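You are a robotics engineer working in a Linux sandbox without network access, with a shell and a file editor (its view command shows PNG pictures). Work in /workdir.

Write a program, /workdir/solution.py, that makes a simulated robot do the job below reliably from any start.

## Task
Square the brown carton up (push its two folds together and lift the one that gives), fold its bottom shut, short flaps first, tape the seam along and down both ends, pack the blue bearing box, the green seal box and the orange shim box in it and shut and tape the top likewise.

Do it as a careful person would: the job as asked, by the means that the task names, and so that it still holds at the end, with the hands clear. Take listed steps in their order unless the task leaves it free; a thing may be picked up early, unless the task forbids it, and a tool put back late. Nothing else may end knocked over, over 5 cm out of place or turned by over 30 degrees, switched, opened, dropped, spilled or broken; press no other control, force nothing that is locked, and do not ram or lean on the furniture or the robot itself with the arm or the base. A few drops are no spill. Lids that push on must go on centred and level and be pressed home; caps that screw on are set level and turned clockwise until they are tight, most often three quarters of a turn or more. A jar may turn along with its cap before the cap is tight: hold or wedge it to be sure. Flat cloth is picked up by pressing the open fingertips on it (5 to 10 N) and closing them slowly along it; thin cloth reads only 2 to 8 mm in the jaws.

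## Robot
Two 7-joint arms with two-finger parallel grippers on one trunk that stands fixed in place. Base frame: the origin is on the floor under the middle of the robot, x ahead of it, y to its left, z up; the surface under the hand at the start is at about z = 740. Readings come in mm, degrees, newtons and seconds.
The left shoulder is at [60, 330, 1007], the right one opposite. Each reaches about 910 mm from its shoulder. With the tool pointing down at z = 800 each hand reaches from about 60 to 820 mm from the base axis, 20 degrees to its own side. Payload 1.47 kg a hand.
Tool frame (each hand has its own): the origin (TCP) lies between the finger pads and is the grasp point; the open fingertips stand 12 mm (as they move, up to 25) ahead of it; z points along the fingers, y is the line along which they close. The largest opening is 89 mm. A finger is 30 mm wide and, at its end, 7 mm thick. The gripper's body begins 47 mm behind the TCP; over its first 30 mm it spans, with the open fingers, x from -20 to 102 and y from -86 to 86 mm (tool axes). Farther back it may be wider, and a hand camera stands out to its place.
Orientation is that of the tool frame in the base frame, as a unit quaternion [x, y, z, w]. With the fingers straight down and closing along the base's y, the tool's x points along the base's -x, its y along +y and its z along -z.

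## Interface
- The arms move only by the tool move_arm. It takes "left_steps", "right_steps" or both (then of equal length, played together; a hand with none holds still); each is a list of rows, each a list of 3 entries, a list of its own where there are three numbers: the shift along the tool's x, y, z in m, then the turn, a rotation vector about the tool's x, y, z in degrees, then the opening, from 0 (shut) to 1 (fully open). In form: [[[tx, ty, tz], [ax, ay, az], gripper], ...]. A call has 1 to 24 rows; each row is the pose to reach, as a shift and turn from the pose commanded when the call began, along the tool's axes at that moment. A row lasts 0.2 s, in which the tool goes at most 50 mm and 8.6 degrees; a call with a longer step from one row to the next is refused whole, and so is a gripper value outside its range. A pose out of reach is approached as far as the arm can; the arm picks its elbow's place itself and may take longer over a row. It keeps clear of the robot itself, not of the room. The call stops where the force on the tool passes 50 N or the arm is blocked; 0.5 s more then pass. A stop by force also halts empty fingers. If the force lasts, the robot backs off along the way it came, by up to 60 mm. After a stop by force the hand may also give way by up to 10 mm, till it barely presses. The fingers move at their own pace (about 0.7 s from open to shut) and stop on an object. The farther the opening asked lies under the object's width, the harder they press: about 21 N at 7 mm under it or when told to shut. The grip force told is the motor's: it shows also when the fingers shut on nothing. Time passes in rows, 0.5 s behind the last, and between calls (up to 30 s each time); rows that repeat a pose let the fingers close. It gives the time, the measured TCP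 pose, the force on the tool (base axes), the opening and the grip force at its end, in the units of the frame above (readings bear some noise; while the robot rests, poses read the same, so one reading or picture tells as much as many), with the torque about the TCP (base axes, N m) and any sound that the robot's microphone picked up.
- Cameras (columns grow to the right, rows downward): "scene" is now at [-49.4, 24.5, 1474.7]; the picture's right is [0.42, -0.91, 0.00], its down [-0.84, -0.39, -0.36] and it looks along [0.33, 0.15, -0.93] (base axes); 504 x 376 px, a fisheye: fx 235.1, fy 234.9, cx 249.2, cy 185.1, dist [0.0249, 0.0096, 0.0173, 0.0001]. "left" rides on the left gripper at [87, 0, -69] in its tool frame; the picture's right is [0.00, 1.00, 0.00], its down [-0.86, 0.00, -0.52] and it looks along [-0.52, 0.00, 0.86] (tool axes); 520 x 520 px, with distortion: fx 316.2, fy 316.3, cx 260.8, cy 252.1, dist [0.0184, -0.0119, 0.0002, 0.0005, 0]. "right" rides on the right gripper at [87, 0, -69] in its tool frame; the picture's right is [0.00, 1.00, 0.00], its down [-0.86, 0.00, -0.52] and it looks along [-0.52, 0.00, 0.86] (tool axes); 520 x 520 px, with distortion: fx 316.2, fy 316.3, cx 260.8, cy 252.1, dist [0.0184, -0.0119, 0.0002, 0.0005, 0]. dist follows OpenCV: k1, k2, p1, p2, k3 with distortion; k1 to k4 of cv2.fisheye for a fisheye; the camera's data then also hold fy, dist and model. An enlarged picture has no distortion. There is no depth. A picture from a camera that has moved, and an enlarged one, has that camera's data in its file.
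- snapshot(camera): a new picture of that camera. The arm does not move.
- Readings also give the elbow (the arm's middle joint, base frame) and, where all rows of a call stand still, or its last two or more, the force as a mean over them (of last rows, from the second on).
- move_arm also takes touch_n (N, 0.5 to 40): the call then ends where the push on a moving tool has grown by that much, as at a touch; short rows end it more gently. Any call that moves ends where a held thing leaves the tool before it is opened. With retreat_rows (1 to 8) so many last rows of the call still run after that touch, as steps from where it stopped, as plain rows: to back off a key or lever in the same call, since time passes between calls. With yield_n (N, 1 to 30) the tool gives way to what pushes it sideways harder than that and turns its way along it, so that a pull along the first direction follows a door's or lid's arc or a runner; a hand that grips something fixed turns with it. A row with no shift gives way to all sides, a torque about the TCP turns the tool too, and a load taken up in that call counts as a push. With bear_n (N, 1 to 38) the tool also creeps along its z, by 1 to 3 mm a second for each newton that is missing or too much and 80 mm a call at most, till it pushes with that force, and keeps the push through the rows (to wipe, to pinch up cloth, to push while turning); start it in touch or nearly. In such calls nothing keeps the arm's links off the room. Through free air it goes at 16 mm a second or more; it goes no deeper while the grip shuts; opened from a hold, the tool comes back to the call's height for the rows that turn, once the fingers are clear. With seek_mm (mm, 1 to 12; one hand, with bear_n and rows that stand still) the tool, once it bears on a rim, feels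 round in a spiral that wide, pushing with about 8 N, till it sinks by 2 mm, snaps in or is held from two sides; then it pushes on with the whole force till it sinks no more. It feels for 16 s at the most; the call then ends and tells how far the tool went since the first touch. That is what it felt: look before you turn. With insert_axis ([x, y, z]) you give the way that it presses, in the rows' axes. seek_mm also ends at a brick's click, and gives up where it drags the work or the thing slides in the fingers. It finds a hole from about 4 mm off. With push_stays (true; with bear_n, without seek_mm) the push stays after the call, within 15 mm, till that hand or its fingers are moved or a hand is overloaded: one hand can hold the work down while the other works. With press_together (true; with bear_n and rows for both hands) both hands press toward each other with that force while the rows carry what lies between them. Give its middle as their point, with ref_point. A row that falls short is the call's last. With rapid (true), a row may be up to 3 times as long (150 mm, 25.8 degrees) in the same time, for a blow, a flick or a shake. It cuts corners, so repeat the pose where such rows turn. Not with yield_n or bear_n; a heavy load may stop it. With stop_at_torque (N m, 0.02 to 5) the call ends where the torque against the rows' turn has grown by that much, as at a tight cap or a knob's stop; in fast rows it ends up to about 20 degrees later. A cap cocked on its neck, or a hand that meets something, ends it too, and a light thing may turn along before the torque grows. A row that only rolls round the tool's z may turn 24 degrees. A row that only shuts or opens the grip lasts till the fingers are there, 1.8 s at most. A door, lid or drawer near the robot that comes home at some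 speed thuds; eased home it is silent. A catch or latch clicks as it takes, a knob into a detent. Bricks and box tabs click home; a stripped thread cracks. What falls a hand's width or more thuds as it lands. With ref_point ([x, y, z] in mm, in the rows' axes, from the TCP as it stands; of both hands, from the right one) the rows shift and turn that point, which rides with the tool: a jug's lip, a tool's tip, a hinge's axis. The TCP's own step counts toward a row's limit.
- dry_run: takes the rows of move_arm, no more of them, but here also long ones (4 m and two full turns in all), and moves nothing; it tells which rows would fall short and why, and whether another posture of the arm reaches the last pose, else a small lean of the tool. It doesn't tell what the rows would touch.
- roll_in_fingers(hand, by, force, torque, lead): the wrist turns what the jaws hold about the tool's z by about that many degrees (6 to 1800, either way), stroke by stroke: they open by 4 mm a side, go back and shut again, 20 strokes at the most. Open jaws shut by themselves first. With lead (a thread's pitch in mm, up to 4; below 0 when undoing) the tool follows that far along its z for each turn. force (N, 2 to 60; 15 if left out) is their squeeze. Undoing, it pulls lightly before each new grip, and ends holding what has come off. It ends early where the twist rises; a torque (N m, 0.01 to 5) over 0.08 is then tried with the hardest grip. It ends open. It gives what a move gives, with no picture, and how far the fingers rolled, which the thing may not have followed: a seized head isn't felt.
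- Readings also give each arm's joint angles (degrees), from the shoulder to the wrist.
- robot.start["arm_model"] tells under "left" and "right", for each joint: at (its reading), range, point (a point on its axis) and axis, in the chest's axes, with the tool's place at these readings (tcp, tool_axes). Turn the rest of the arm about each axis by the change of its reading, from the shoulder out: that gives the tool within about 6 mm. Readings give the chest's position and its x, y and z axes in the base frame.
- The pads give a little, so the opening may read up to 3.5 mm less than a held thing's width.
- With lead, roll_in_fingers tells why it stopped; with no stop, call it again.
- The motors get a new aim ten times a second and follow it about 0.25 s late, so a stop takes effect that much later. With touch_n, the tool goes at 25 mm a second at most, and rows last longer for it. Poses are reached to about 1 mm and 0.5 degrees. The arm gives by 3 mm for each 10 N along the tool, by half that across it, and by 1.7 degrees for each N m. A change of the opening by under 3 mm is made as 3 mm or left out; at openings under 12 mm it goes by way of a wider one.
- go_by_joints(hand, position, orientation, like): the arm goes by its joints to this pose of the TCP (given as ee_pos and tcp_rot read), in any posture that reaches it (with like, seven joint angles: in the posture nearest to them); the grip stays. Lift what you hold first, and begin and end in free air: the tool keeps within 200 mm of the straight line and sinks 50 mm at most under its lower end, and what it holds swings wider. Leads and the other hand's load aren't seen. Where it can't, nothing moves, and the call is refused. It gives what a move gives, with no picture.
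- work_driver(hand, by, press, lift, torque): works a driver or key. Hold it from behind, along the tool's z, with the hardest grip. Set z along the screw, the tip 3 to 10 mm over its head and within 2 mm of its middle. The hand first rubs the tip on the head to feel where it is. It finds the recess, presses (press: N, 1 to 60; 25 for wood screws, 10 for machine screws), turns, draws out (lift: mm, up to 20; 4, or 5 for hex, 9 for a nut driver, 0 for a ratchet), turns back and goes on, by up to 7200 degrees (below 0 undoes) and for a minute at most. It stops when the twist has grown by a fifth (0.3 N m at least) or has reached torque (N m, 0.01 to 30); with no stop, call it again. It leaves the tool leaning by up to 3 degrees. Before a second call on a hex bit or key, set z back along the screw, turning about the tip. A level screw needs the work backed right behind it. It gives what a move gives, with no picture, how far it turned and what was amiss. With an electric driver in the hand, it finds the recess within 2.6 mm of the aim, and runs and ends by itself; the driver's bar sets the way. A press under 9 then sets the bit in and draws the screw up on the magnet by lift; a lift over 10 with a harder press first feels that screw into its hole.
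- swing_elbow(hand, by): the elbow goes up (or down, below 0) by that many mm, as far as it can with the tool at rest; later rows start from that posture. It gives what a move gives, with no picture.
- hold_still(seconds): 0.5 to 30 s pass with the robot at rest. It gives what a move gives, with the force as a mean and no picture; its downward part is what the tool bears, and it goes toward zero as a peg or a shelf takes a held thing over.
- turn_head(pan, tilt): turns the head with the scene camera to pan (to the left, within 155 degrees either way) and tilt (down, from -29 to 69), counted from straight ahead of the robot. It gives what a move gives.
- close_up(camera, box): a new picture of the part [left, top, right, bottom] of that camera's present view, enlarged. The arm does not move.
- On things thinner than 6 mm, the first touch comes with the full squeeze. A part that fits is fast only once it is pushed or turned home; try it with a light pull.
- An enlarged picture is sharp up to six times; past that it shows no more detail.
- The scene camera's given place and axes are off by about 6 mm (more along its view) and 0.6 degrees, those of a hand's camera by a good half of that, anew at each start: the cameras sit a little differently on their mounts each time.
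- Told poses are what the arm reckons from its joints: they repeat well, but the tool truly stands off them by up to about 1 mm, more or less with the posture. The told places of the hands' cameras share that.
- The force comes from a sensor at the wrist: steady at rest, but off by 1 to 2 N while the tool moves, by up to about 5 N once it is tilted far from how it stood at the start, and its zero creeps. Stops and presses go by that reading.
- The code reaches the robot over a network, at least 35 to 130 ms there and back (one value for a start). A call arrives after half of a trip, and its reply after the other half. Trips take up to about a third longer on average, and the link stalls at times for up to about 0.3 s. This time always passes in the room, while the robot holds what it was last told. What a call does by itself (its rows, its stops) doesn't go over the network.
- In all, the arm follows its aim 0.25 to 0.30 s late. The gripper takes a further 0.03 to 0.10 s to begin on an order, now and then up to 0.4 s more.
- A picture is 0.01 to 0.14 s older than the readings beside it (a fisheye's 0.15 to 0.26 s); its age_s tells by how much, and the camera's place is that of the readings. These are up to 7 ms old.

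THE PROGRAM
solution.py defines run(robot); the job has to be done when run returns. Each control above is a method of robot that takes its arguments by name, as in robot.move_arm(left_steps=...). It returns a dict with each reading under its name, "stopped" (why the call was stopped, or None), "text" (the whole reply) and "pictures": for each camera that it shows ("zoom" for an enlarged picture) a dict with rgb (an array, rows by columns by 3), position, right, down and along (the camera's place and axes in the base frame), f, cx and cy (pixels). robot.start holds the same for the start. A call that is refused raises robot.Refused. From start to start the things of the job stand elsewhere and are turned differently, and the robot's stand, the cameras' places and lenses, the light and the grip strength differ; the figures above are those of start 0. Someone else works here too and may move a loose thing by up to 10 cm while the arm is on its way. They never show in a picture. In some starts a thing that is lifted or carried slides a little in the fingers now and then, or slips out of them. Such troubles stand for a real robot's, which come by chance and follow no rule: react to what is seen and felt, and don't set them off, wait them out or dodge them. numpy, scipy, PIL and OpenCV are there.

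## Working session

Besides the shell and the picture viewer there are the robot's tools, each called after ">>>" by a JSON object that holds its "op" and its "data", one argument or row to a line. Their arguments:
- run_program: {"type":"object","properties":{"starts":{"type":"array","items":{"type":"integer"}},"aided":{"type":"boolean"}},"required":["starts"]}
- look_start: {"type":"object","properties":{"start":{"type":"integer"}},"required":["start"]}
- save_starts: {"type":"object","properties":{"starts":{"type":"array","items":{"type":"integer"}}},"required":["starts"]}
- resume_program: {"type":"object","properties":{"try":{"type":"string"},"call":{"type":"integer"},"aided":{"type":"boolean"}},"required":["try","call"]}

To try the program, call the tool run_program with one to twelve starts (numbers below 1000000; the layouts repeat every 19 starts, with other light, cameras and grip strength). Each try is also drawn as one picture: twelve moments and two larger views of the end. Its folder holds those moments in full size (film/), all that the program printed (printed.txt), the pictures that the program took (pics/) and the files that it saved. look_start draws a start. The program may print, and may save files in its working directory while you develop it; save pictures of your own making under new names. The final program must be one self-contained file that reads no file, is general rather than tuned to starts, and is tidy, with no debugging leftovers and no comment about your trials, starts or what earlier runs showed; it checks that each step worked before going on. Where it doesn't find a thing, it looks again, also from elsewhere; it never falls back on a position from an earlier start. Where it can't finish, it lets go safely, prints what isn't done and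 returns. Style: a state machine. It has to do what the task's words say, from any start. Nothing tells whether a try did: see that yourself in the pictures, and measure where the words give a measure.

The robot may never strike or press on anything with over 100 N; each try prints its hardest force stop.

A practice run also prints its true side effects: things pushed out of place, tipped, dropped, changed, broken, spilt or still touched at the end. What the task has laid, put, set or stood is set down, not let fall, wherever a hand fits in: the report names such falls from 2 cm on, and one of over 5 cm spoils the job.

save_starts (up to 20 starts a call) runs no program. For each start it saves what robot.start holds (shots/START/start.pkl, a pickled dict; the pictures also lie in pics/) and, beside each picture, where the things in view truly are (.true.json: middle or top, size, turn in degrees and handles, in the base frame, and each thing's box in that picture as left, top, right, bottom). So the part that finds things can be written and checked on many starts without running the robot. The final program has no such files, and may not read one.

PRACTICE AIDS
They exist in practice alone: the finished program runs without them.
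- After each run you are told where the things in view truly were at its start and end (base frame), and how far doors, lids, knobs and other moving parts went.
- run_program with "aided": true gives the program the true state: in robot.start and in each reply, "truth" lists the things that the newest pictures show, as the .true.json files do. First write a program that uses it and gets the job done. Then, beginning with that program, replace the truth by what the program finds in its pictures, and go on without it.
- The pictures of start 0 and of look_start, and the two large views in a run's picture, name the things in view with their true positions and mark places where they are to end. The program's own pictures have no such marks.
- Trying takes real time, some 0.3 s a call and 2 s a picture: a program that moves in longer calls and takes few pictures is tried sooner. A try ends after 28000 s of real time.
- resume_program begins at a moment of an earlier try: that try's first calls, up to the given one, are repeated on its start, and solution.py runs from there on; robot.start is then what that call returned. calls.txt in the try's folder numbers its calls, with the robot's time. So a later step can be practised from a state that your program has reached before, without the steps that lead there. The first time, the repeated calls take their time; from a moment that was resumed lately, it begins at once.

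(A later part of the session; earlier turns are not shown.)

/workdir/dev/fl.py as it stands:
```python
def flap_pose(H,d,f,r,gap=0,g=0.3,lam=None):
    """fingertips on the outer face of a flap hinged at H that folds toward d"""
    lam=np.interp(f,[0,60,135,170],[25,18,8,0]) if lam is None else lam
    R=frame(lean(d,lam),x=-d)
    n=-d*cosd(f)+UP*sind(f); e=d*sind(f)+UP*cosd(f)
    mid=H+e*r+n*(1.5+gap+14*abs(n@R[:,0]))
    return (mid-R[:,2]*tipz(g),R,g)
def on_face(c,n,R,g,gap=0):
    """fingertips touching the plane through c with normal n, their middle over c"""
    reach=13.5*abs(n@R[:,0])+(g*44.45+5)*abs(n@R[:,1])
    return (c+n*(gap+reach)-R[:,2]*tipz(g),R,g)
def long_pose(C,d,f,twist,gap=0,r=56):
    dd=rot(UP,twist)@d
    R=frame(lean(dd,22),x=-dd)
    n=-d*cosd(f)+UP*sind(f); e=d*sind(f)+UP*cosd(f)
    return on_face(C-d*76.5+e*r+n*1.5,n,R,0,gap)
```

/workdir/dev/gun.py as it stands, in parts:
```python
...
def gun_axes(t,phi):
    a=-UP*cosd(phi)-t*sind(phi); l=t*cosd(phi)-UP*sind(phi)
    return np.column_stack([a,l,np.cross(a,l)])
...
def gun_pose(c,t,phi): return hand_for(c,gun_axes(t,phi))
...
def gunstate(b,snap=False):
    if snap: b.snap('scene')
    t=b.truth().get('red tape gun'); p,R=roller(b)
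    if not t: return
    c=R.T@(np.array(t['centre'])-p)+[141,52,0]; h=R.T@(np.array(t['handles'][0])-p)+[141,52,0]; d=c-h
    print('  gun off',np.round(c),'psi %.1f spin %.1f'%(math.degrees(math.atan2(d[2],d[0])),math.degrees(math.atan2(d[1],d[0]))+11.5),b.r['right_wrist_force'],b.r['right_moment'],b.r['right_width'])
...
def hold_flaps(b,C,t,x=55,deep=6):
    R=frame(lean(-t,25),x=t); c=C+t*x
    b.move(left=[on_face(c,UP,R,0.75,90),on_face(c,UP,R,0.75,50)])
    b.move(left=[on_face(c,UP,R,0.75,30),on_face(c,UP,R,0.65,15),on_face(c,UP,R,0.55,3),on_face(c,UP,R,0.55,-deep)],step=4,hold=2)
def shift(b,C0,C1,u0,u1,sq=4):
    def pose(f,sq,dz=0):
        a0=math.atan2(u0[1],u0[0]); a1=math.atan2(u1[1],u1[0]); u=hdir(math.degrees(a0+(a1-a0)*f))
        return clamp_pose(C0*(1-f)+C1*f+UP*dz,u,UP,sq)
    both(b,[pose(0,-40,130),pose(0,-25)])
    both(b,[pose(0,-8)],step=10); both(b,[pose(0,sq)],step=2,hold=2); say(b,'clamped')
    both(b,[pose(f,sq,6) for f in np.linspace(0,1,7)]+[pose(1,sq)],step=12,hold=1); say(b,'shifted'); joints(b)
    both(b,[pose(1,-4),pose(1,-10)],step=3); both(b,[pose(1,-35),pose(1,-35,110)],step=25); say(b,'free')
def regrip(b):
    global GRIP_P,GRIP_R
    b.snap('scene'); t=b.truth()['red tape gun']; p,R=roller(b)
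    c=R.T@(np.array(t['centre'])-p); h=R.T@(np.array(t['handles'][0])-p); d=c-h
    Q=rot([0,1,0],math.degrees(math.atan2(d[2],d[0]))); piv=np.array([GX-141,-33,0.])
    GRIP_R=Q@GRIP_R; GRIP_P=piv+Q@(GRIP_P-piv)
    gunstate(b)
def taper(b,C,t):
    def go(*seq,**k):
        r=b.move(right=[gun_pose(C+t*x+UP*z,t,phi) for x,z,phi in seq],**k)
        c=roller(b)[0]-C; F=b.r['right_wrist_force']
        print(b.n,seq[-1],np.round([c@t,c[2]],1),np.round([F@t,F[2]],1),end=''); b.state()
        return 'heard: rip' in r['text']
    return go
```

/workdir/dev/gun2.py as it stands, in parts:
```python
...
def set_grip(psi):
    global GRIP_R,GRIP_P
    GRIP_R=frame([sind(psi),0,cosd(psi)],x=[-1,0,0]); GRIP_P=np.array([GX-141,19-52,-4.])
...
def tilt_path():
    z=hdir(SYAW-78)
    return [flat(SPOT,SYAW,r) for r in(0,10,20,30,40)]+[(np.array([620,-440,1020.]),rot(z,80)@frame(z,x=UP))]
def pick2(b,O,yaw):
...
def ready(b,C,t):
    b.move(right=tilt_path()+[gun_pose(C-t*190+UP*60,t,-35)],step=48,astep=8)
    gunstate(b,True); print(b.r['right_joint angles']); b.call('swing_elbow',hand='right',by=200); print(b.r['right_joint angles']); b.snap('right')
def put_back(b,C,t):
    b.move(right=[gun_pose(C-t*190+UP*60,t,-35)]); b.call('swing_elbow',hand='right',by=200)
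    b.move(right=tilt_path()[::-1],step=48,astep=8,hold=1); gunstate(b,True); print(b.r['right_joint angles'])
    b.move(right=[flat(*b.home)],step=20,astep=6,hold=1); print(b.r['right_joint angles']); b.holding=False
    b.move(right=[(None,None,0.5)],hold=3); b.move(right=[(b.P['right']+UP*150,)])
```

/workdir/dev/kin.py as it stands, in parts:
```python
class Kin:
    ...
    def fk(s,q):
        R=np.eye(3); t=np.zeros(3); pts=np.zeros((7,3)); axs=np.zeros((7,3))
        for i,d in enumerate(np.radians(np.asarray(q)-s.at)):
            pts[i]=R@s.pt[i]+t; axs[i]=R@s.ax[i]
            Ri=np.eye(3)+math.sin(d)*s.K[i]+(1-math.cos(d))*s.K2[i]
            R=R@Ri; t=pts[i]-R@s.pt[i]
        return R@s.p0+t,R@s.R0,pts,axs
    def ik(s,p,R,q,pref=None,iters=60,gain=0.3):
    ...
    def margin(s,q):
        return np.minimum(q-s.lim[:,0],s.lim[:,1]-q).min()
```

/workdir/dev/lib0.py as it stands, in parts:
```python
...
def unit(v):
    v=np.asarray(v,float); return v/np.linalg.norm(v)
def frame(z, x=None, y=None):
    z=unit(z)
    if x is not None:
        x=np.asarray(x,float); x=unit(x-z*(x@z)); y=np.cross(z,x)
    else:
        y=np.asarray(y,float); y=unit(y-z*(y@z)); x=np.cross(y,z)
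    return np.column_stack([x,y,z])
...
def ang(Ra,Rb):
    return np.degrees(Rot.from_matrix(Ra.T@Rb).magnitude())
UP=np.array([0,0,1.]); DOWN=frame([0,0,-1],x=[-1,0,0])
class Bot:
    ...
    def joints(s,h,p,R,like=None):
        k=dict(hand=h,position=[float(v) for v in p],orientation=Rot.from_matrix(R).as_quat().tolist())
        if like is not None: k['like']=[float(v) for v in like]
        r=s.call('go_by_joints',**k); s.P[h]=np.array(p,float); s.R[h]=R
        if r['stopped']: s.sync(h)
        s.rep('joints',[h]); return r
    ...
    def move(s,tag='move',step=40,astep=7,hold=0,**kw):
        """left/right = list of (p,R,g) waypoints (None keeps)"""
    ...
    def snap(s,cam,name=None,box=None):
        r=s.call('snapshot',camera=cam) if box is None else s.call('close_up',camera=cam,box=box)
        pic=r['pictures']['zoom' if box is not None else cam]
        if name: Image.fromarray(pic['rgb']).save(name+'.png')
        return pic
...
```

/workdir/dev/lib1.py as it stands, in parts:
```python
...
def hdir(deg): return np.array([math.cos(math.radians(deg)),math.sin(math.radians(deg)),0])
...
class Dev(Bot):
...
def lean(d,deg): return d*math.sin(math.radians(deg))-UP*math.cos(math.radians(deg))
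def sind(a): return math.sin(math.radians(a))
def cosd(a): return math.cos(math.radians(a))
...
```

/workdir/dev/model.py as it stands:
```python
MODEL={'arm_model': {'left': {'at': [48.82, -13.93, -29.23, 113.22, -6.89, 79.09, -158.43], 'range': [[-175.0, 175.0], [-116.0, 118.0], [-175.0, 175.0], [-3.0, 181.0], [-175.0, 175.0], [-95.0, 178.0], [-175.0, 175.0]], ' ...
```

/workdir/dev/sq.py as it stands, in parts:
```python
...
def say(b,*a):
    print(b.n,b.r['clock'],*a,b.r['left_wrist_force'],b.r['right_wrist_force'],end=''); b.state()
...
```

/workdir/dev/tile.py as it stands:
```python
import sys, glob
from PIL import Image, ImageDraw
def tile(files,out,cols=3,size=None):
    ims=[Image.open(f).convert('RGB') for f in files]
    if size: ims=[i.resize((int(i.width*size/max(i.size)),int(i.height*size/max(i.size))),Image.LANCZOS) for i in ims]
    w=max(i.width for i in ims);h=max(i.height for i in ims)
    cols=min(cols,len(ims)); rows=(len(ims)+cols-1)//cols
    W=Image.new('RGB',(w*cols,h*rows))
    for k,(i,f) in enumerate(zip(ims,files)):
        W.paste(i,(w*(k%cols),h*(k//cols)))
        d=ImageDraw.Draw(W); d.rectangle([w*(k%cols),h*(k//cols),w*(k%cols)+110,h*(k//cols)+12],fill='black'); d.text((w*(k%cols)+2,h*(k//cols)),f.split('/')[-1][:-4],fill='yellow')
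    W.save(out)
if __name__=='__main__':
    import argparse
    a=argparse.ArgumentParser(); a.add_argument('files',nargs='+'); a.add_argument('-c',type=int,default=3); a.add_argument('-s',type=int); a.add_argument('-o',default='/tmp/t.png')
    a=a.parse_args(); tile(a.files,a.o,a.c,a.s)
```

```bash
cd /workdir/dev; cat > t8.py <<'E'
exec(''.join(open(f).read() for f in 'lib0.py kin.py cam.py model.py lib1.py fl.py gun.py gun2.py'.split()))
import sys
KR=Kin(MODEL,'right'); KL=Kin(MODEL,'left')
def balls(K,q,g=0.55):
    p,R,pts,ax=K.fk(q); B=[]
    for a,b,r,n in((pts[1],pts[2],55,6),(pts[2],pts[3],52,2),(pts[3],pts[4],48,8),(pts[4],pts[6],48,3),(pts[6],p-R[:,2]*90,42,3)):
        B+=[(*(a+(b-a)*f),r) for f in np.linspace(0,1,n)]
    w=40+40*g
    for l,r in(((0,w-10,-49),14),((0,10-w,-49),14),((0,30,-60),26),((0,-30,-60),26),((88,0,-78),22),((55,0,-85),18),((-40,0,-100),20),((0,g*44+4,8),16),((0,-g*44-4,8),16),((0,g*44+10,-18),16),((0,-g*44-10,-18),16)):
        B.append((*(p+R@np.array(l,float)),r))
    return np.array(B)
def gunballs(c,A):
    L=[((x,19,0),16) for x in np.linspace(-145,0,8)]+[((35+35*cosd(k),-8+35*sind(k),0),33) for k in range(0,360,45)]+[((110,35,0),32),((130,0,0),30)]
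    return np.array([(*(c+A@(np.array(l,float)-[141,52,0])),r) for l,r in L])
def dist(A,B):
    return (np.linalg.norm(A[:,None,:3]-B[None,:,:3],axis=2)-A[:,None,3]-B[None,:,3]).min()
SEQ=[(-150,-55,-40),(-125,-55,-40),(-125,0,-40),(-113,12,-15),(-85,12,-5),(-60,12,5),(-30,12,8),(0,12,10),(25,12,15),(50,12,20),(80,12,30),(113,12,40),(113,12,55),(125,0,58),(125,-30,58),(125,-60,58),(125,-60,48),(125,-60,38),(160,-60,38)]
def stroke(C,t,psi=12,seq=SEQ):
    set_grip(psi); q=np.array([-40.6,29.8,22.7,121.1,-65.0,-59.3,57.3]); out=[]; last=np.array((-190,60,-35))
    for s in seq:
        for f in np.linspace(0,1,5)[1:]:
            x,z,phi=last*(1-f)+np.array(s)*f; q,e=KR.ik(*gun_pose(C+t*x+UP*z,t,phi),q,iters=20)
        last=np.array(s); out.append((q,balls(KR,q,.25),gunballs(C+t*x+UP*z,gun_axes(t,phi))))
    return out
if __name__=='__main__':
  for top in(914,843):
    C=np.array([495,-30,top*1.]); t=hdir(120); s=np.cross(-UP,t); S=stroke(C,t)
    def test(name,p,R,q0):
        q,e=KL.ik(p,R,q0); B=balls(KL,q)
        print(top,name,'e%.0f'%e,q.astype(int),KL.fk(q)[2][3].astype(int),'\n   arm',[int(dist(B,a)) for _,a,g in S],'\n   gun',[int(dist(B,g)) for _,a,g in S])
    q0=np.array([-14,32,51,94,1,70,79.])
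    R=frame(lean(-t,25),x=t); test('hold1',*on_face(C+t*55,UP,R,.55)[:2],np.array([30,10,10,110,0,70,100.]))
    R=frame(lean(-s,25),x=s); test('side',*on_face(C+s*45+t*0,UP,R,.55)[:2],q0)
    R=frame(lean(-s,15),x=s); test('side-40',*on_face(C+s*45-t*40,UP,R,.55)[:2],q0)
    R=frame(lean(-s,25),x=s); test('park',*on_face(C+s*170+UP*90,UP,R,.55)[:2],q0)
    R=frame(lean(-s,25),x=s); test('park2',*on_face(C+s*120+t*200+UP*90,UP,R,.55)[:2],q0)
E
python3 t8.py
```

```text
914 hold1 e0 [ 26  -4   8 134  23  28 136] [  83  309 1303] 
   arm [306, 282, 283, 207, 153, 103, 74, 46, 13, -21, -45, -54, -19, 6, 33, 40, 24, -2, 12] 
   gun [205, 181, 172, 153, 121, 92, 58, 24, -8, -37, -66, -74, -60, -41, -45, -36, -40, -49, -48]
914 side e0 [-4 44 48 72 -9 84 69] [ 293  307 1190] 
   arm [209, 185, 192, 147, 103, 67, 49, 47, 54, 63, 56, 33, 36, 46, 67, 84, 74, 62, 52] 
   gun [126, 104, 91, 72, 45, 25, 11, 9, 8, 8, 12, -14, 10, 31, 47, 52, 46, 32, 29]
914 side-40 e0 [  4  46  45  67 -17  82  74] [ 292  273 1183] 
   arm [167, 143, 152, 98, 54, 27, 26, 27, 31, 39, 23, 4, 11, 25, 52, 70, 56, 39, 31] 
   gun [90, 70, 54, 36, 15, 0, -13, -4, -14, 0, -24, -43, 3, 26, 55, 84, 49, 20, 20]
914 park e55 [ 17  68  24   2  -3 122  58] [ 330  223 1070] 
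   arm [284, 262, 257, 201, 168, 138, 121, 112, 111, 85, 39, -2, -27, -53, -38, -12, -25, -13, -20] 
   gun [221, 205, 181, 160, 139, 119, 106, 99, 98, 71, 24, -14, -59, -48, -32, -8, -46, -47, -47]
914 park2 e0 [-38  20  55  89   1  95  47] [ 190  377 1270] 
   arm [431, 408, 400, 327, 275, 228, 197, 171, 146, 127, 109, 102, 94, 95, 92, 96, 90, 91, 90] 
   gun [357, 335, 317, 293, 262, 225, 196, 169, 142, 118, 91, 77, 78, 77, 77, 81, 78, 79, 77]
843 hold1 e0 [ 28   4   8 137  31  17 128] [ 121  288 1295] 
   arm [306, 282, 283, 207, 153, 103, 74, 46, 13, -21, -44, -41, -13, 12, 38, 40, 24, 1, 19] 
   gun [205, 181, 172, 153, 121, 92, 58, 24, -8, -37, -66, -74, -60, -41, -45, -36, -40, -49, -48]
843 side e0 [ -4  48  46  79 -10  75  68] [ 305  311 1175] 
   arm [209, 185, 192, 147, 103, 67, 49, 47, 54, 62, 68, 53, 78, 83, 101, 118, 118, 96, 94] 
   gun [126, 104, 91, 72, 45, 25, 11, 9, 8, 8, 13, 14, 40, 49, 47, 52, 46, 43, 69]
843 side-40 e0 [  3  48  43  74 -18  73  74] [ 303  277 1170] 
   arm [167, 143, 152, 98, 54, 27, 26, 27, 31, 45, 32, 29, 64, 70, 92, 111, 106, 79, 79] 
   gun [90, 70, 54, 36, 15, 0, -13, -4, -14, 1, -13, -2, 53, 72, 81, 85, 78, 62, 69]
843 park e31 [ 17  73  22   2  -2 118  56] [ 336  223 1041] 
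   arm [281, 260, 256, 202, 172, 147, 133, 128, 124, 95, 52, 0, -28, -22, 5, 32, -5, -15, -20] 
   gun [227, 212, 186, 166, 145, 125, 115, 111, 100, 66, 14, -34, -50, -23, 1, 26, -21, -38, -48]
843 park2 e0 [-37  22  53  99   0  84  46] [ 197  383 1265] 
   arm [431, 408, 400, 327, 275, 228, 197, 171, 146, 127, 109, 102, 94, 89, 92, 96, 90, 91, 90] 
   gun [357, 335, 317, 293, 262, 225, 196, 169, 142, 118, 91, 77, 78, 77, 77, 81, 78, 79, 77]
```

```bash
cd /workdir/dev; cat > t9.py <<'E'
exec(open('t8.py').read().split("if __name__")[0])
for top in(914,843):
    C=np.array([495,-30,top*1.]); t=hdir(120); s=np.cross(-UP,t)
    SS=[stroke(C,t,psi) for psi in(7,18)]
    R1=frame(lean(-t,25),x=t); p1=on_face(C+t*55,UP,R1,.55)[0]; q1,e=KL.ik(p1,R1,np.array([30,10,10,110,0,70,100.]))
    res=[]
    for x in(-20,20,60,85):
      for az in(20,45,70,90):
        for ln in(15,25,35):
            d=hdir(az); R=frame(lean(-d,ln),x=d); p=on_face(C+t*x+s*58,UP,R,0.0)[0]; q=q1
            for f in np.linspace(0,1,6)[1:]:
                q,e=KL.ik(p1+(p-p1)*f,R1@Rot.from_rotvec(f*Rot.from_matrix(R1.T@R).as_rotvec()).as_matrix(),q)
            if e>1: continue
            B=balls(KL,q,0); da=min(dist(B,a) for S in SS for _,a,g in S[6:]); dg=min(dist(B,g) for S in SS for _,a,g in S[6:]); dg2=min(dist(B,g) for S in SS for _,a,g in S[12:])
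            res.append((int(min(da,dg)),int(da),int(dg),int(dg2),x,az,ln,q.astype(int),KL.fk(q)[2][3].astype(int)))
    res.sort(key=lambda r:-r[0])
    for r in res[:8]: print(top,*r)
E
python3 t9.py
```

```text
914 2 22 2 21 85 45 35 [16 22 -1 94 30 83 50] [ 214  284 1257]
914 -5 13 -5 19 85 45 25 [19 17  0 99 23 75 55] [ 190  283 1270]
914 -6 6 -6 27 60 45 25 [19 21  1 94 22 76 58] [ 205  276 1260]
914 -6 17 -6 31 60 45 35 [16 26  0 89 30 83 53] [ 228  278 1247]
914 -6 7 -6 22 85 20 25 [19 25  2 86 15 86 38] [ 222  268 1248]
914 -6 19 -6 16 85 70 35 [ 18  11  -3 112  39  66  65] [ 163  299 1284]
914 -7 13 -7 16 60 70 35 [ 18  14  -1 108  39  65  67] [ 177  292 1278]
914 -12 4 -12 24 85 20 35 [17 33  2 75 20 98 37] [ 257  266 1220]
843 24 46 24 31 60 45 35 [10 30  8 94 27 73 51] [ 249  285 1232]
843 22 40 22 24 85 20 35 [11 37  9 82 16 88 36] [ 273  275 1207]
843 21 50 21 21 85 45 35 [10 27  6 99 28 73 48] [ 237  291 1243]
843 16 36 16 46 20 45 35 [12 36 10 85 26 75 55] [ 269  274 1211]
843 14 39 14 22 85 20 25 [14 29  9 92 12 76 38] [ 241  274 1236]
843 14 40 14 19 85 45 25 [ 13  22   7 104  22  65  54] [ 213  285 1258]
843 12 32 12 35 60 20 35 [13 41 11 75 15 89 39] [ 286  267 1190]
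843 8 33 8 16 60 70 35 [ 11  20   6 112  40  56  62] [ 205  294 1264]
```

```bash
cd /workdir/dev; cat > e2.py <<'E'
def run(robot):
    b=Dev(robot); b.quiet=True; b.snap('scene')
    C0=np.array([483.5,-40,864]); C=np.array([495,-30,864.])
    b.move(left=[(b.P['left']+UP*60,)],right=[(b.P['right']+UP*60,)])
    shift(b,C0,C,hdir(-93),hdir(-60))
    t=hdir(120); s=np.cross(-UP,t); C=C+UP*50
    b.move(right=[(np.array([560,-400,1020.]),)])
    hold_flaps(b,C,t); say(b,'held'); joints(b)
    pick2(b,np.array([534,-492,769.]),1)
    ready(b,C,t); regrip(b); go=taper(b,C,t)
    go((-150,40,-30),(-150,-55,-40),(-135,-55,-40))
    for x in(-116,-114,-112,-110):
        go((x,-55,-40),step=4,hold=2)
        if go((x,-25,-40),step=5,hold=1): break
        go((-135,-25,-40),(-135,-55,-40),step=15)
    go((x,-4,-40),step=5); go((-119,8,-35),(-115,14,-25),(-105,14,-15),step=3,hold=2)
    go((-100,9,-10),step=3,hold=2)
    go((-60,9,5),(-20,9,10),step=6,hold=2); gunstate(b,True)
    b.snap('scene',box=[190,90,330,230])
    b.move(left=[(b.P['left']+UP*15,)],step=4); say(b,'let go')
    d=hdir(40); R=frame(lean(-d,30),x=d); park=on_face(C+s*120+t*200+UP*90,UP,R,0.5)
    b.move(left=[(b.P['left']+UP*50+t*30,),park]); say(b,'away'); joints(b)
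    go((40,9,20),(100,9,45),step=8,hold=1)
    go((110,10,55),step=4,astep=3,hold=1); joints(b)
    H=C+s*58+t*60
    b.move(left=[on_face(H+s*40,UP,R,0.5,50),on_face(H,UP,R,0.5,15)]); b.move(left=[on_face(H,UP,R,0.5,-6)],step=4,hold=2); say(b,'hold'); joints(b)
    go((120,8,57),(124,2,58),(122,-6,58),step=3,hold=2)
    go((116,-12,58),step=3,hold=2)
    go((116,-60,58),step=5,hold=2); joints(b); gunstate(b,True)
    for phi in(50,44,38):
        go((120,-60,phi),astep=2,hold=2)
    go((160,-60,38),step=6,hold=2); gunstate(b,True)
    b.move(left=[on_face(H+s*20,UP,R,0.5,40),park]); say(b,'away')
    go((160,40,38),(113,70,38),(0,70,10),(-113,70,-15))
    put_back(b,C,t)
    b.snap('scene',box=[190,90,330,230])
E
./mk.sh lib0.py kin.py cam.py model.py lib1.py sq.py fl.py gun.py gun2.py e2.py
```

```text
(no output)
```

>>> {"op": "resume_program", "data": {
  "try": "019_start14",
  "call": 58,
  "aided": true
}}

```text
start 14: the program ran to its end; ended at 261 s after 64 calls; force stops 0; side effects: none; picture: runs/030_start14/film.png
truly, at the start (base frame, mm): brown carton middle [520.0, -17.0, 742.0], turned -88.0 degrees; blue bearing box middle [411.0, 273.0, 758.0], turned 81.0 degrees; brown carton inside top [478.0, -19.0, 818.0], turned -88.0 degrees; green seal box middle [598.0, 271.0, 750.0], turned 84.0 degrees; orange shim box middle [378.0, 175.0, 752.0], turned 175.0 degrees; brown carton back wall middle [526.0, -167.0, 751.0], turned to 178.0 degrees (shut 90.0, open 0.0); brown carton back top flap middle [612.0, -164.0, 751.0], turned to 0.0 degrees (shut 90.0, open 0.0); brown carton back bottom flap middle [440.0, -171.0, 751.0], turned to 0.0 degrees (shut 90.0, open 0.0); brown carton front top flap middle [606.0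, -14.0, 742.0], turned to 0.0 degrees (shut 90.0, open 0.0); brown carton left wall middle [518.0, 18.0, 748.0], turned to 2.0 degrees (shut 90.0, open 0.0); brown carton front bottom flap middle [433.0, -21.0, 742.0], turned to 0.0 degrees (shut 90.0, open 0.0); brown carton left top flap middle [601.0, 21.0, 748.0], turned to 0.0 degrees (shut 90.0, open 0.0); brown carton left bottom flap middle [436.0, 14.0, 748.0], turned to 0.0 degrees (shut 90.0, open 0.0); carton leaflet middle [822.0, -24.0, 873.0], turned -75.0 degrees; red tape gun middle [534.0, -492.0, 769.0], turned 1.0 degrees
truly, at the end (base frame, mm): brown carton middle [432.0, -70.0, 864.0], turned -59.0 degrees; blue bearing box middle [411.0, 273.0, 758.0], turned 81.0 degrees; brown carton inside top [497.0, -30.0, 906.0], turned -59.0 degrees; green seal box middle [598.0, 271.0, 750.0], turned 84.0 degrees; orange shim box middle [378.0, 175.0, 752.0], turned 175.0 degrees; brown carton left bottom flap middle [459.0, 32.0, 908.0], turned to 90.8 degrees (shut 90.0, open 0.0); brown carton back bottom flap middle [532.0, -11.0, 912.0], turned to 90.3 degrees (shut 90.0, open 0.0); brown carton back wall middle [564.0, 8.0, 864.0], turned to 91.0 degrees (shut 90.0, open 0.0); brown carton left wall middle [440.0, 65.0, 864.0], turned to 89.0 degrees (shut 90.0, open 0.0); red tape gun middle [537.0, -495.0, 769.0], turned 1.0 degrees; brown carton front bottom flap middle [464.0, -50.0, 912.0], turned to 90.3 degrees (shut 90.0, open 0.0); brown carton right bottom flap middle [537.0, -93.0, 907.0], turned to 91.5 degrees (shut 90.0, open 0.0); brown carton back top flap middle [563.0, 8.0, 778.0], turned to 1.9 degrees (shut 90.0, open 0.0); brown carton left top flap middle [440.0, 65.0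, 782.0], turned to -0.0 degrees (shut 90.0, open 0.0); brown carton right wall middle [556.0, -126.0, 864.0], turned to 89.0 degrees (shut 90.0, open 0.0); brown carton front top flap middle [432.0, -70.0, 778.0], turned to 0.2 degrees (shut 90.0, open 0.0)
truly, parts that move: brown carton back wall turns from 90 (shut) to 0 (open) degrees: 178 at the start, 89.5 to 178 on the way, 91 at the end; brown carton back top flap turns from 90 (shut) to 0 (open) degrees: 0 at the start, 0 to 2 on the way, 1.9 at the end; brown carton back bottom flap turns from 90 (shut) to 0 (open) degrees: 0 at the start, 0 to 90.4 on the way, 90.3 at the end; brown carton front top flap turns from 90 (shut) to 0 (open) degrees: 0 at the start, 0 to 0.4 on the way, 0.2 at the end; brown carton left wall turns from 90 (shut) to 0 (open) degrees: 2 at the start, 2 to 90.5 on the way, 89 at the end; brown carton front bottom flap turns from 90 (shut) to 0 (open) degrees: 0 at the start, 0 to 90.4 on the way, 90.3 at the end; brown carton left top flap turns from 90 (shut) to 0 (open) degrees: 0 at the start, 0 to 0 on the way, -0 at the end; brown carton left bottom flap turns from 90 (shut) to 0 (open) degrees: 0 at the start, 0 to 91 on the way, 90.8 at the end
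 -55, -40) [-124.4  -57.7] [-7.  -3.1]   c=([428, -68, 864], -59.0, 90)
      heard: rip
29 (-116, -25, -40) [-123.7  -28.7] [-6.1 -4.1]   
      heard: rip
30 (-116, -4, -40) [-123.4   -7.4] [-6.1 -4.2]   
      heard: rip
32 (-105, 14, -15) [-104.2   14. ] [-0.8 -2.4]   c=([429, -68, 864], -59.0, 90)
33 (-100, 9, -10) [-99.   13.3] [-1.5  5.7]   
      heard: rip, rip
      heard: rip
35 (-20, 9, 10) [-20.9  12.7] [-1.3  5. ]   
  gun off [ 2.  0. -1.] psi -1.1 spin 0.8 [0.6, -1.1, 5.0] [0.01, 0.08, 0.0] 22.0
38 202.8 let go [0.9, 0.1, -0.7] [0.9, -1.0, 5.1]   
39 206.2 away [-1.2, -0.1, -0.5] [0.3, -1.3, 5.3]   
  left [-17.  15.  24.  90.  16.  97.  47.] [183.8, 344.9, 1277.0]
  right [-32. -18.  60. 153.  -4. -48.   8.] [27.2, -256.1, 1293.0]
      heard: rip, rip
      heard: rip, rip
41 (100, 9, 45) [98.8 10.5] [-0.4  1.7]   c=([428, -68, 864], -59.0, 90)
42 (110, 10, 55) [110.2  10.5] [-0.4 -0.3]   
  left [-17.  15.  24.  90.  16.  96.  47.] [183.0, 345.0, 1277.9]
  right [-50. -44. 122. 120.  77. -40. -73.] [-49.9, -131.1, 1199.0]
44 221.8 hold [-3.8, 2.4, 12.0] [0.5, 0.3, -1.0]   bT=2 c=([429, -68, 864], -59.0, 90)
  left [-4. 29. 30. 89. 13. 79. 61.] [242.1, 316.0, 1242.0]
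  right [-50. -44. 122. 120.  77. -40. -73.] [-51.2, -130.9, 1198.1]
      heard: rip
45 (122, -6, 58) [126.5  -7.5] [ 3.2 -3.2]   c=([430, -68, 864], -59.0, 90)
46 (116, -12, 58) [123.9 -14.9] [ 5.4 -3. ]   c=([432, -70, 864], -59.0, 90)
      heard: rip
47 (116, -60, 58) [123.4 -63. ] [ 5.  -2.8]   c=([432, -71, 864], -59.0, 90)
  left [-4. 29. 30. 89. 13. 79. 60.] [241.1, 316.1, 1243.2]
  right [-56. -53. 131. 118.  76. -44. -65.] [-50.0, -95.9, 1154.9]
  gun off [ 1.  1. -1.] psi -1.2 spin 1.2 [-2.4, 4.4, -2.8] [0.73, 0.62, 0.06] 22.0
49 (120, -60, 50) [123.3 -61.4] [ 2.5 -3.7]   
50 (120, -60, 44) [123.  -61.1] [ 2.4 -3.8]   
      heard: snap
51 (120, -60, 38) [125.4 -59.9] [ 4.6 -2. ]   
52 (160, -60, 38) [159.3 -60.2] [-0.3 -3.4]   
  gun off [ 1.  2. -1.] psi -1.0 spin 1.8 [0.2, -0.2, -3.4] [0.19, 0.29, -0.01] 22.0
[54] t=238.8 move left p=[536.3  86.9 986.7] e=[  28.5 -123.7  -44. ] a=0.2 F=[-1.0, -0.1, -1.1] w=44.8 row 3 (left hand): the held thing left the tool
54 238.8 away [-1.0, -0.1, -1.1] [0.2, -0.7, -3.6]   c=([432, -70, 864], -59.0, 90)
55 (-113, 70, -15) [-114.6   70. ] [-0.2 -3.2]   
  gun off [1. 1. 0.] psi -0.5 spin 0.6 [0.5, 0.1, -3.6] [-0.31, 0.16, 0.0] 22.0
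[-60.5, 82.2, 83.6, 77.2, 103.9, -80.3, -44.9]
[-70.9, 69.4, 78.3, 105.3, 103.5, -67.7, 30.0]
```

```bash
cd /workdir/runs/030_start14; head -22 printed.txt | cut -c1-180; ls pics | tail; python3 /workdir/dev/tile.py pics/*zoom*.png -c 2 -s 700
```

```text
5 141.8 clamped [-0.4, 8.4, -0.7] [0.1, -8.4, 0.4]   bB=51 fB=51 lB=91 lw=90 rB=92 c=([408, -36, 864], -93.0, 90)
6 145.4 shifted [-3.4, 7.1, 0.9] [4.5, -7.2, -0.1]   c=([429, -70, 864], -59.0, 90)
  left [  1.  -8.  34. 149.  68.  19.  93.] [64.0, 300.9, 1302.9]
  right [10. 27. -2. 99. 33. 70. 52.] [237.0, -299.9, 1244.9]
8 148.8 free [0.3, -0.2, -0.7] [0.6, 0.3, 0.0]   c=([428, -68, 864], -59.0, 90)
11 156.4 held [0.9, -0.3, 9.5] [0.4, 0.4, 0.3]   bB=90 fB=90 c=([428, -69, 864], -59.0, 90)
  left [-16.  -6.  50. 134.  31.  30. 131.] [73.0, 291.9, 1302.0]
  right [-11.  26. -11.  75.  25. 104.  39.] [230.8, -372.0, 1247.2]
[ -5.94  -5.1  -17.62 123.1    1.66  55.41 154.55] [-4.8, -5.1, -18.6, 123.2, 1.3, 55.3, 154.8]
grip 27.7 164.5
  gun off [0. 1. 0.] psi 0.1 spin 0.0 [0.8, 0.7, 0.4] [-0.06, -0.07, 0.11] 22.0
  gun off [1. 1. 0.] psi -0.1 spin 0.7 [-0.2, 0.1, 0.3] [0.07, -0.07, 0.08] 22.0
[-23.5, 25.9, -1.0, 117.6, 12.4, 36.4, 85.4]
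  gun off [ 1.  1. -1.] psi 0.0 spin 0.9 [0.9, -0.4, -3.9] [-0.1, 0.1, 0.05] 22.0
[-48.6, 22.5, 31.0, 117.7, -71.0, -54.1, 69.5]
[-48.7, 22.2, 31.1, 117.4, -71.6, -53.6, 70.6]
  gun off [ 1.  0. -1.] psi -0.0 spin 0.6 [0.5, -0.4, -3.6] [-0.1, 0.11, 0.03] 22.0
27 (-135, -55, -40) [-135.   -54.4] [-0.3 -3.5]   c=([429, -69, 864], -59.0, 90)
28 (-116, -55, -40) [-124.4  -57.7] [-7.  -3.1]   c=([428, -68, 864], -59.0, 90)
      heard: rip
29 (-116, -25, -40) [-123.7  -28.7] [-6.1 -4.1]   
      heard: rip
129_zoom.json
129_zoom.png
142_scene.json
142_scene.png
147_scene.json
147_scene.png
155_scene.json
155_scene.png
159_zoom.json
159_zoom.png
```

View /tmp/t.png

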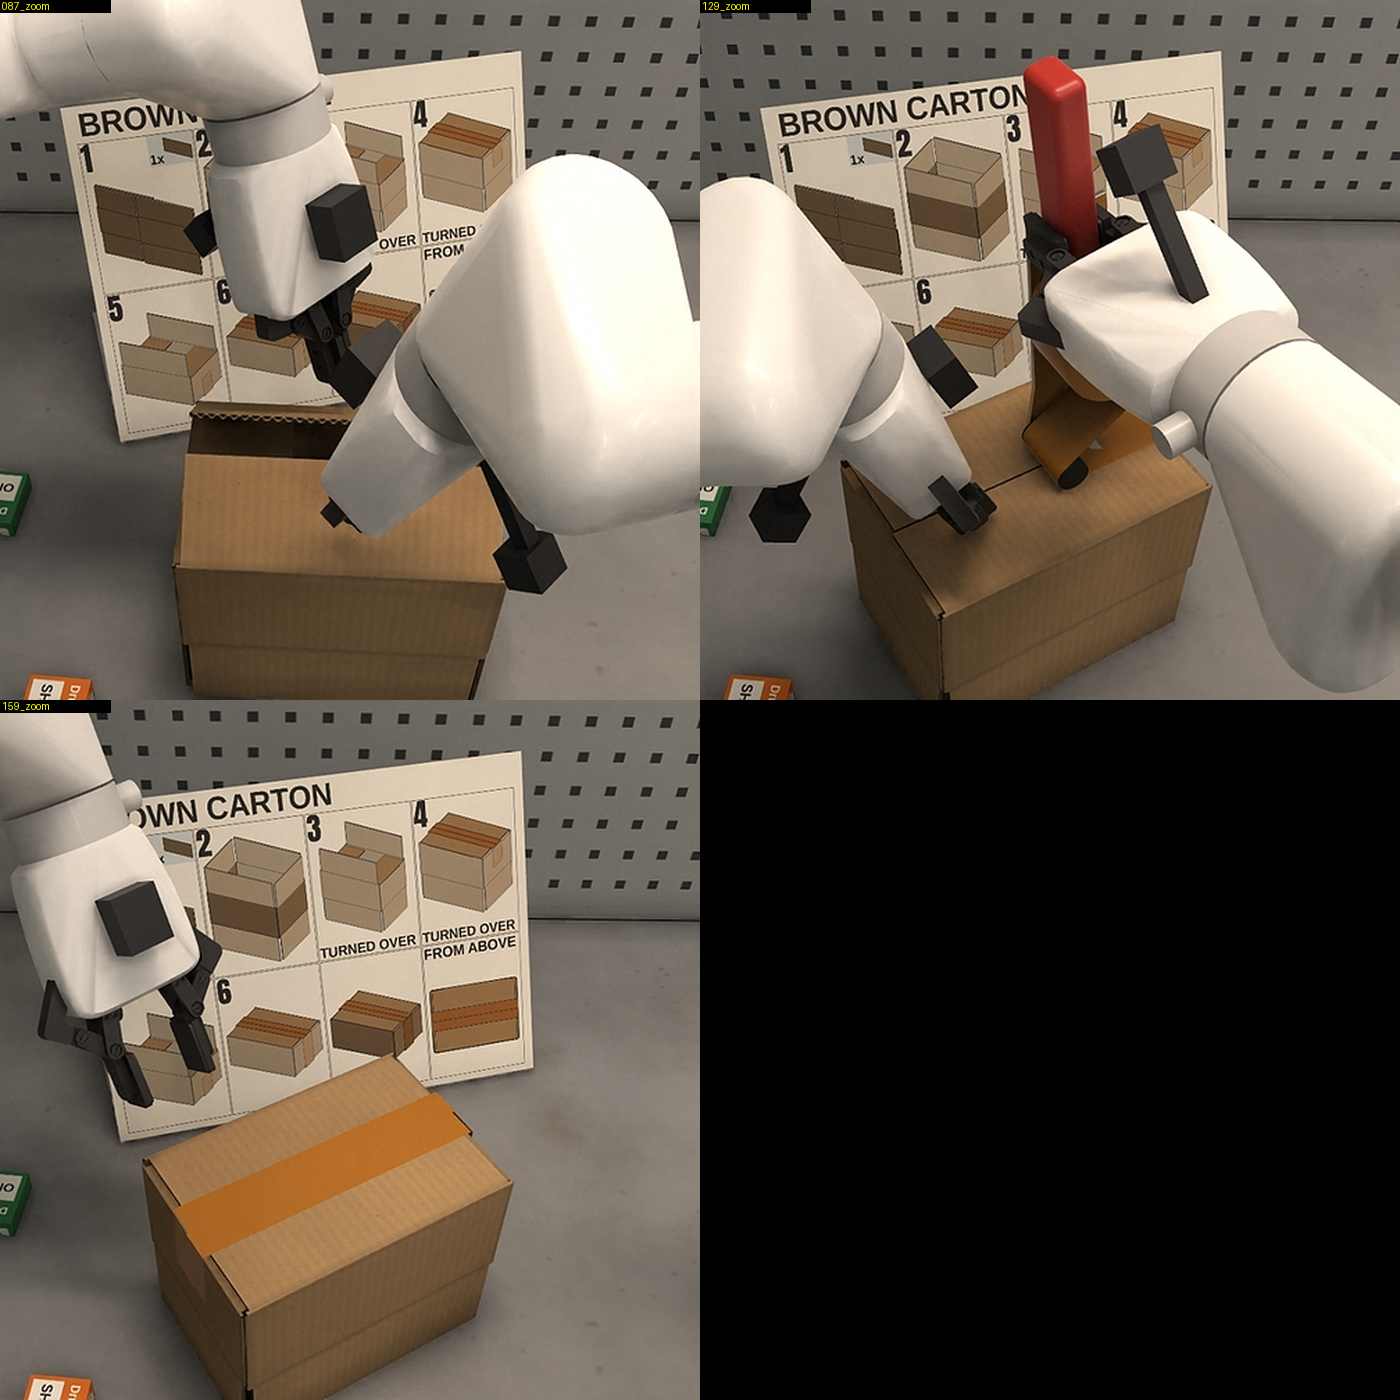

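```bash
cd /workdir/dev; cat > t10.py <<'E'
exec(open('t8.py').read().split("if __name__")[0])
def interp(P,step=15,astep=3):
    out=[P[0]]
    for (p0,R0),(p1,R1) in zip(P,P[1:]):
        k=max(1,math.ceil(np.linalg.norm(p1-p0)/step),math.ceil(ang(R0,R1)/astep)); rv=Rot.from_matrix(R0.T@R1).as_rotvec()
        out+=[(p0+(p1-p0)*j/k,R0@Rot.from_rotvec(rv*j/k).as_matrix()) for j in range(1,k+1)]
    return out
def sim(q,P,K=KR):
    out=[]
    for a,b in zip([K.fk(q)[:2]]+P,P):
        for p,R in interp([a,b])[1:]: q,e=K.ik(p,R,q,iters=12)
        out.append((q,e))
    return out
def swiv(K,q):
    P=K.fk(q)[2]; d=unit(P[4]-P[1]); e=P[3]-P[1]; e=unit(e-d*(e@d)); u=unit(UP-d*d[2])
    return math.degrees(math.atan2(np.cross(u,e)@d,u@e))
if __name__=='__main__':
  t=hdir(120)
  for top,psi in((914,7),(914,17),(843,7),(843,17)):
    C=np.array([495,-30,top*1.]); set_grip(7); q=np.array([-22,26,-2.5,117.5,13.5,36.6,85.])
    P=tilt_path()+[gun_pose(C-t*190+UP*60,t,-35)]; q=sim(q,P)[-1][0]; set_grip(psi)
    seq=[(-150,-55,-40),(-125,0,-40),(-100,12,-10),(-20,12,10),(40,12,20),(100,12,45),(125,0,58),(125,-60,58),(125,-60,38),(160,-60,38),(160,40,38),(113,70,38),(0,70,10),(-113,70,-15),(-190,60,-35)]
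    print(top,psi,q.astype(int))
    for s,(q,e) in zip(seq,sim(q,[gun_pose(C+t*x+UP*z,t,f) for x,z,f in seq])):
        P=KR.fk(q)[2]
        if s[0] in(-125,-20,100,125,0,-190): print('  ',s,q.astype(int),'el',P[3].astype(int),'wr',P[4].astype(int),'sw %.0f e%.0f'%(swiv(KR,q),e))
E
python3 t10.py
```

```text
914 7 [-52  23  35 117 -72 -52  69]
   (-125, 0, -40) [-47  27  36 132 -56 -57  51] el [ 197 -436 1248] wr [ 425 -419  981] sw 16 e0
   (-20, 12, 10) [-32 -18  60 153  -5 -48   9] el [  27 -255 1293] wr [ 291 -193 1070] sw -16 e0
   (100, 12, 45) [-33 -64  89 139  21 -19   1] el [-130 -138 1132] wr [ 185   -9 1048] sw -66 e0
   (125, 0, 58) [-33 -78  92 132  22 -10   1] el [-149 -125 1061] wr [ 159   34 1016] sw -79 e0
   (125, -60, 58) [-34 -86  98 132  26 -12   6] el [-150 -120 1018] wr [161  31 963] sw -84 e0
   (125, -60, 38) [-37 -69  97 139  28 -24  11] el [-128 -121 1103] wr [185  -9 993] sw -68 e0
   (0, 70, 10) [ -6 -21  38 149   0 -35   3] el [  -6 -289 1294] wr [ 278 -170 1126] sw -15 e0
   (-190, 60, -35) [-11  20 -10 115 -66 -65  77] el [ 204 -370 1264] wr [ 472 -493 1073] sw -4 e0
914 17 [-52  23  35 117 -72 -52  69]
   (-125, 0, -40) [-49  26  35 122 -77 -50  71] el [ 191 -438 1251] wr [ 458 -460 1024] sw 15 e0
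   (-20, 12, 10) [-37 -32  52 147 -40 -34  46] el [ -17 -216 1270] wr [ 309 -218 1142] sw -29 e0
   (100, 12, 45) [-30 -59  77 132 -35   0  48] el [-126 -162 1166] wr [ 182    0 1135] sw -63 e0
   (125, 0, 58) [-32 -64  86 124 -36   8  46] el [-134 -144 1133] wr [ 147   60 1097] sw -68 e0
   (125, -60, 58) [-34 -72  91 126 -34   6  52] el [-141 -128 1093] wr [ 148   63 1045] sw -73 e0
   (125, -60, 38) [-33 -66  83 135 -30  -7  58] el [-132 -139 1130] wr [ 186    1 1085] sw -69 e0
   (0, 70, 10) [-10 -28  31 142 -41 -18  41] el [ -31 -285 1286] wr [ 296 -198 1195] sw -18 e0
   (-190, 60, -35) [ -6  22 -19 103 -81 -66  93] el [ 216 -366 1257] wr [ 502 -520 1124] sw -8 e0
843 7 [-46  30  29 121 -65 -56  55]
   (-125, 0, -40) [-41  38  29 132 -53 -62  39] el [ 240 -454 1209] wr [ 417 -406  909] sw 19 e0
   (-20, 12, 10) [ -5   8  44 154  11 -64 -19] el [ 144 -301 1291] wr [ 273 -160  996] sw 6 e0
   (100, 12, 45) [ 41  38  41 122  48 -86 -81] el [ 196 -164 1213] wr [142  80 967] sw 24 e0
   (125, 0, 58) [ 53  49  35 108  49 -90 -95] el [ 184 -110 1164] wr [113 135 923] sw 27 e0
   (125, -60, 58) [ 55  58  32 105  45 -92 -90] el [ 191  -89 1122] wr [114 130 860] sw 28 e0
   (125, -60, 38) [ 42  48  40 120  42 -91 -71] el [ 219 -139 1170] wr [140  79 907] sw 30 e0
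   (0, 70, 10) [ -2  -6  42 153  13 -51 -12] el [  65 -294 1302] wr [ 267 -151 1053] sw -5 e0
   (-190, 60, -35) [-30  28  11 120 -63 -63  60] el [ 224 -414 1240] wr [ 461 -478  990] sw 5 e0
843 17 [-46  30  29 121 -65 -56  55]
   (-125, 0, -40) [-43  35  28 125 -70 -53  56] el [ 226 -454 1220] wr [ 445 -448  945] sw 16 e0
   (-20, 12, 10) [-18  -6  55 154  12 -44 -11] el [  72 -288 1301] wr [ 271 -165 1039] sw -5 e0
   (100, 12, 45) [ 39  41  49 113  59 -87 -92] el [ 204 -160 1204] wr [ 131  121 1006] sw 30 e0
   (125, 0, 58) [  53   53   41   97   57  -92 -104] el [ 185  -99 1148] wr [102 180 953] sw 33 e0
   (125, -60, 58) [ 55  61  38  96  54 -94 -99] el [ 188  -82 1110] wr [103 175 889] sw 34 e0
   (125, -60, 38) [ 40  49  48 114  53 -89 -80] el [ 223 -141 1169] wr [130 114 949] sw 35 e0
   (0, 70, 10) [  8 -14  33 151  20 -31 -16] el [  24 -306 1301] wr [ 258 -142 1097] sw -8 e0
   (-190, 60, -35) [  0  30 -28 109 -71 -72  82] el [ 250 -352 1235] wr [ 494 -514 1042] sw -14 e0
```

```bash
cd /workdir/dev; cat > t11.py <<'E'
exec(open('t10.py').read().split("if __name__")[0])
def swing(K,q,sw):
    p,R=K.fk(q)[:2]
    for i in range(200):
        d=sw-swiv(K,q)
        if abs(d)<0.5: break
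        pc,Rc,pts,axs=K.fk(q); J=np.vstack([np.cross(axs,pc-pts).T/200,axs.T]); n=np.linalg.svd(J)[2][-1]
        if (swiv(K,q+n*0.1)-swiv(K,q))*d<0: n=-n
        q,e=K.ik(p,R,q+n*min(1.5,abs(d)))
    return q
if __name__=='__main__':
 t=hdir(120)
 for sw in(25,35,45):
  for top,psi in((914,2),(914,10),(914,18),(843,2),(843,18)):
    C=np.array([495,-30,top*1.]); set_grip(psi); q=np.array([-22,26,-2.5,117.5,13.5,36.6,85.]); set_grip(min(psi,7))
    P=tilt_path()+[gun_pose(C-t*190+UP*60,t,-35)]; q=sim(q,P)[-1][0]; s0=swiv(KR,q); z0=KR.fk(q)[2][3][2]; q=swing(KR,q,sw); dz=KR.fk(q)[2][3][2]-z0;  set_grip(psi)
    seq=[(-150,-55,-40),(-125,0,-40),(-100,12,-10),(-20,12,10),(40,12,20),(100,12,45),(125,0,58),(125,-60,58),(125,-60,38),(160,-60,38),(160,40,38),(113,50,38),(0,50,10),(-113,50,-15),(-190,60,-35)]
    S=sim(q,[gun_pose(C+t*x+UP*z,t,f) for x,z,f in seq])
    print(sw,top,psi,'s0 %.0f dz %.0f'%(s0,dz),'margin',int(min(KR.margin(q) for q,e in S)),'e%.0f'%max(e for q,e in S),S[3][0].astype(int),S[7][0].astype(int),KR.fk(S[7][0])[2][3].astype(int),'back sw %.0f'%swiv(KR,S[-1][0]))
E
python3 t11.py
```

```text
Traceback (most recent call last):
  File "/workdir/dev/t11.py", line 1, in <module>
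    exec(open('t10.py').read().split("if __name__")[0])
    ~~~~^^^^^^^^^^^^^^^^^^^^^^^^^^^^^^^^^^^^^^^^^^^^^^^
  File "<string>", line 1
    exec(open('t8.py').read().split("
                                    ^
SyntaxError: unterminated string literal (detected at line 1)
```

```bash
cd /workdir/dev; python3 - <<'E'
a=open('t8.py').read().split("if __name__")[0]
b=open('t10.py').read().split('\n',1)[1].split("if __name__")[0]
c=open('t11.py').read().split('\n',1)[1]
open('off.py','w').write(a+b+c.split("if __name__")[0])
open('t11.py','w').write("from off import *\nif __name__"+c.split("if __name__")[1])
E
python3 t11.py
```

```text
25 914 2 s0 -7 dz -18 margin 27 e0 [-42 -12  72 153   0 -57   2] [-38 -82 104 131  43 -22 -10] [-137 -109 1032] back sw 7
25 914 10 s0 13 dz -14 margin 29 e0 [-47 -35  63 151 -27 -47  38] [-34 -84  90 131 -16  -7  43] [-151 -123 1034] back sw 9
25 914 18 s0 13 dz -14 margin 37 e0 [-50 -42  57 143 -54 -42  66] [-35 -60  94 122 -59  15  69] [-117 -137 1148] back sw 12
25 843 2 s0 -11 dz -14 margin 0 e2 [-13  18  52 152   8 -74 -26] [ 51  59  33 109  37 -95 -90] [ 206  -95 1117] back sw 18
25 843 18 s0 15 dz -13 margin 24 e0 [-38 -15  70 154   0 -41   5] [-34 -91 101 125  24   5  15] [-152 -122  987] back sw 1
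35 914 2 s0 -7 dz -38 margin 27 e0 [-49 -20  76 153  -5 -57  12] [-36 -86 100 133  28 -20   6] [-144 -113 1015] back sw 10
35 914 10 s0 13 dz -34 margin 30 e0 [-52 -40  65 150 -31 -49  47] [-34 -84  88 130 -26  -6  52] [-151 -122 1037] back sw 14
35 914 18 s0 13 dz -34 margin 39 e0 [-57 -49  59 141 -57 -48  74] [-37 -53  98 120 -69  21  75] [ -99 -143 1175] back sw 18
35 843 2 s0 -11 dz -33 margin 0 e3 [-18  20  58 152   9 -74 -30] [ 51  59  34 108  36 -95 -90] [ 207  -96 1116] back sw 18
35 843 18 s0 15 dz -33 margin 26 e0 [-45 -23  73 154 -11 -41  18] [-34 -88 100 126   7   4  28] [-151 -120 1007] back sw 7
45 914 2 s0 -7 dz -63 margin 27 e0 [-53 -25  77 153  -8 -58  19] [-36 -88  97 134  19 -19  15] [-146 -115 1007] back sw 13
45 914 10 s0 13 dz -60 margin 31 e0 [-55 -44  65 149 -34 -51  51] [-34 -83  87 130 -31  -6  56] [-150 -122 1039] back sw 17
45 914 18 s0 13 dz -60 margin 0 e1 [-129   14  175  148   37  -30  -39] [-90 -43 174  99  82 -68 -96] [  67  -91 1184] back sw 54
45 843 2 s0 -11 dz -59 margin 0 e4 [-22  23  63 152   9 -75 -33] [ 51  59  34 108  36 -95 -90] [ 208  -96 1116] back sw 18
45 843 18 s0 15 dz -58 margin 26 e0 [-49 -27  73 154 -17 -43  26] [-35 -86  99 126  -1   3  36] [-149 -119 1016] back sw 11
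```

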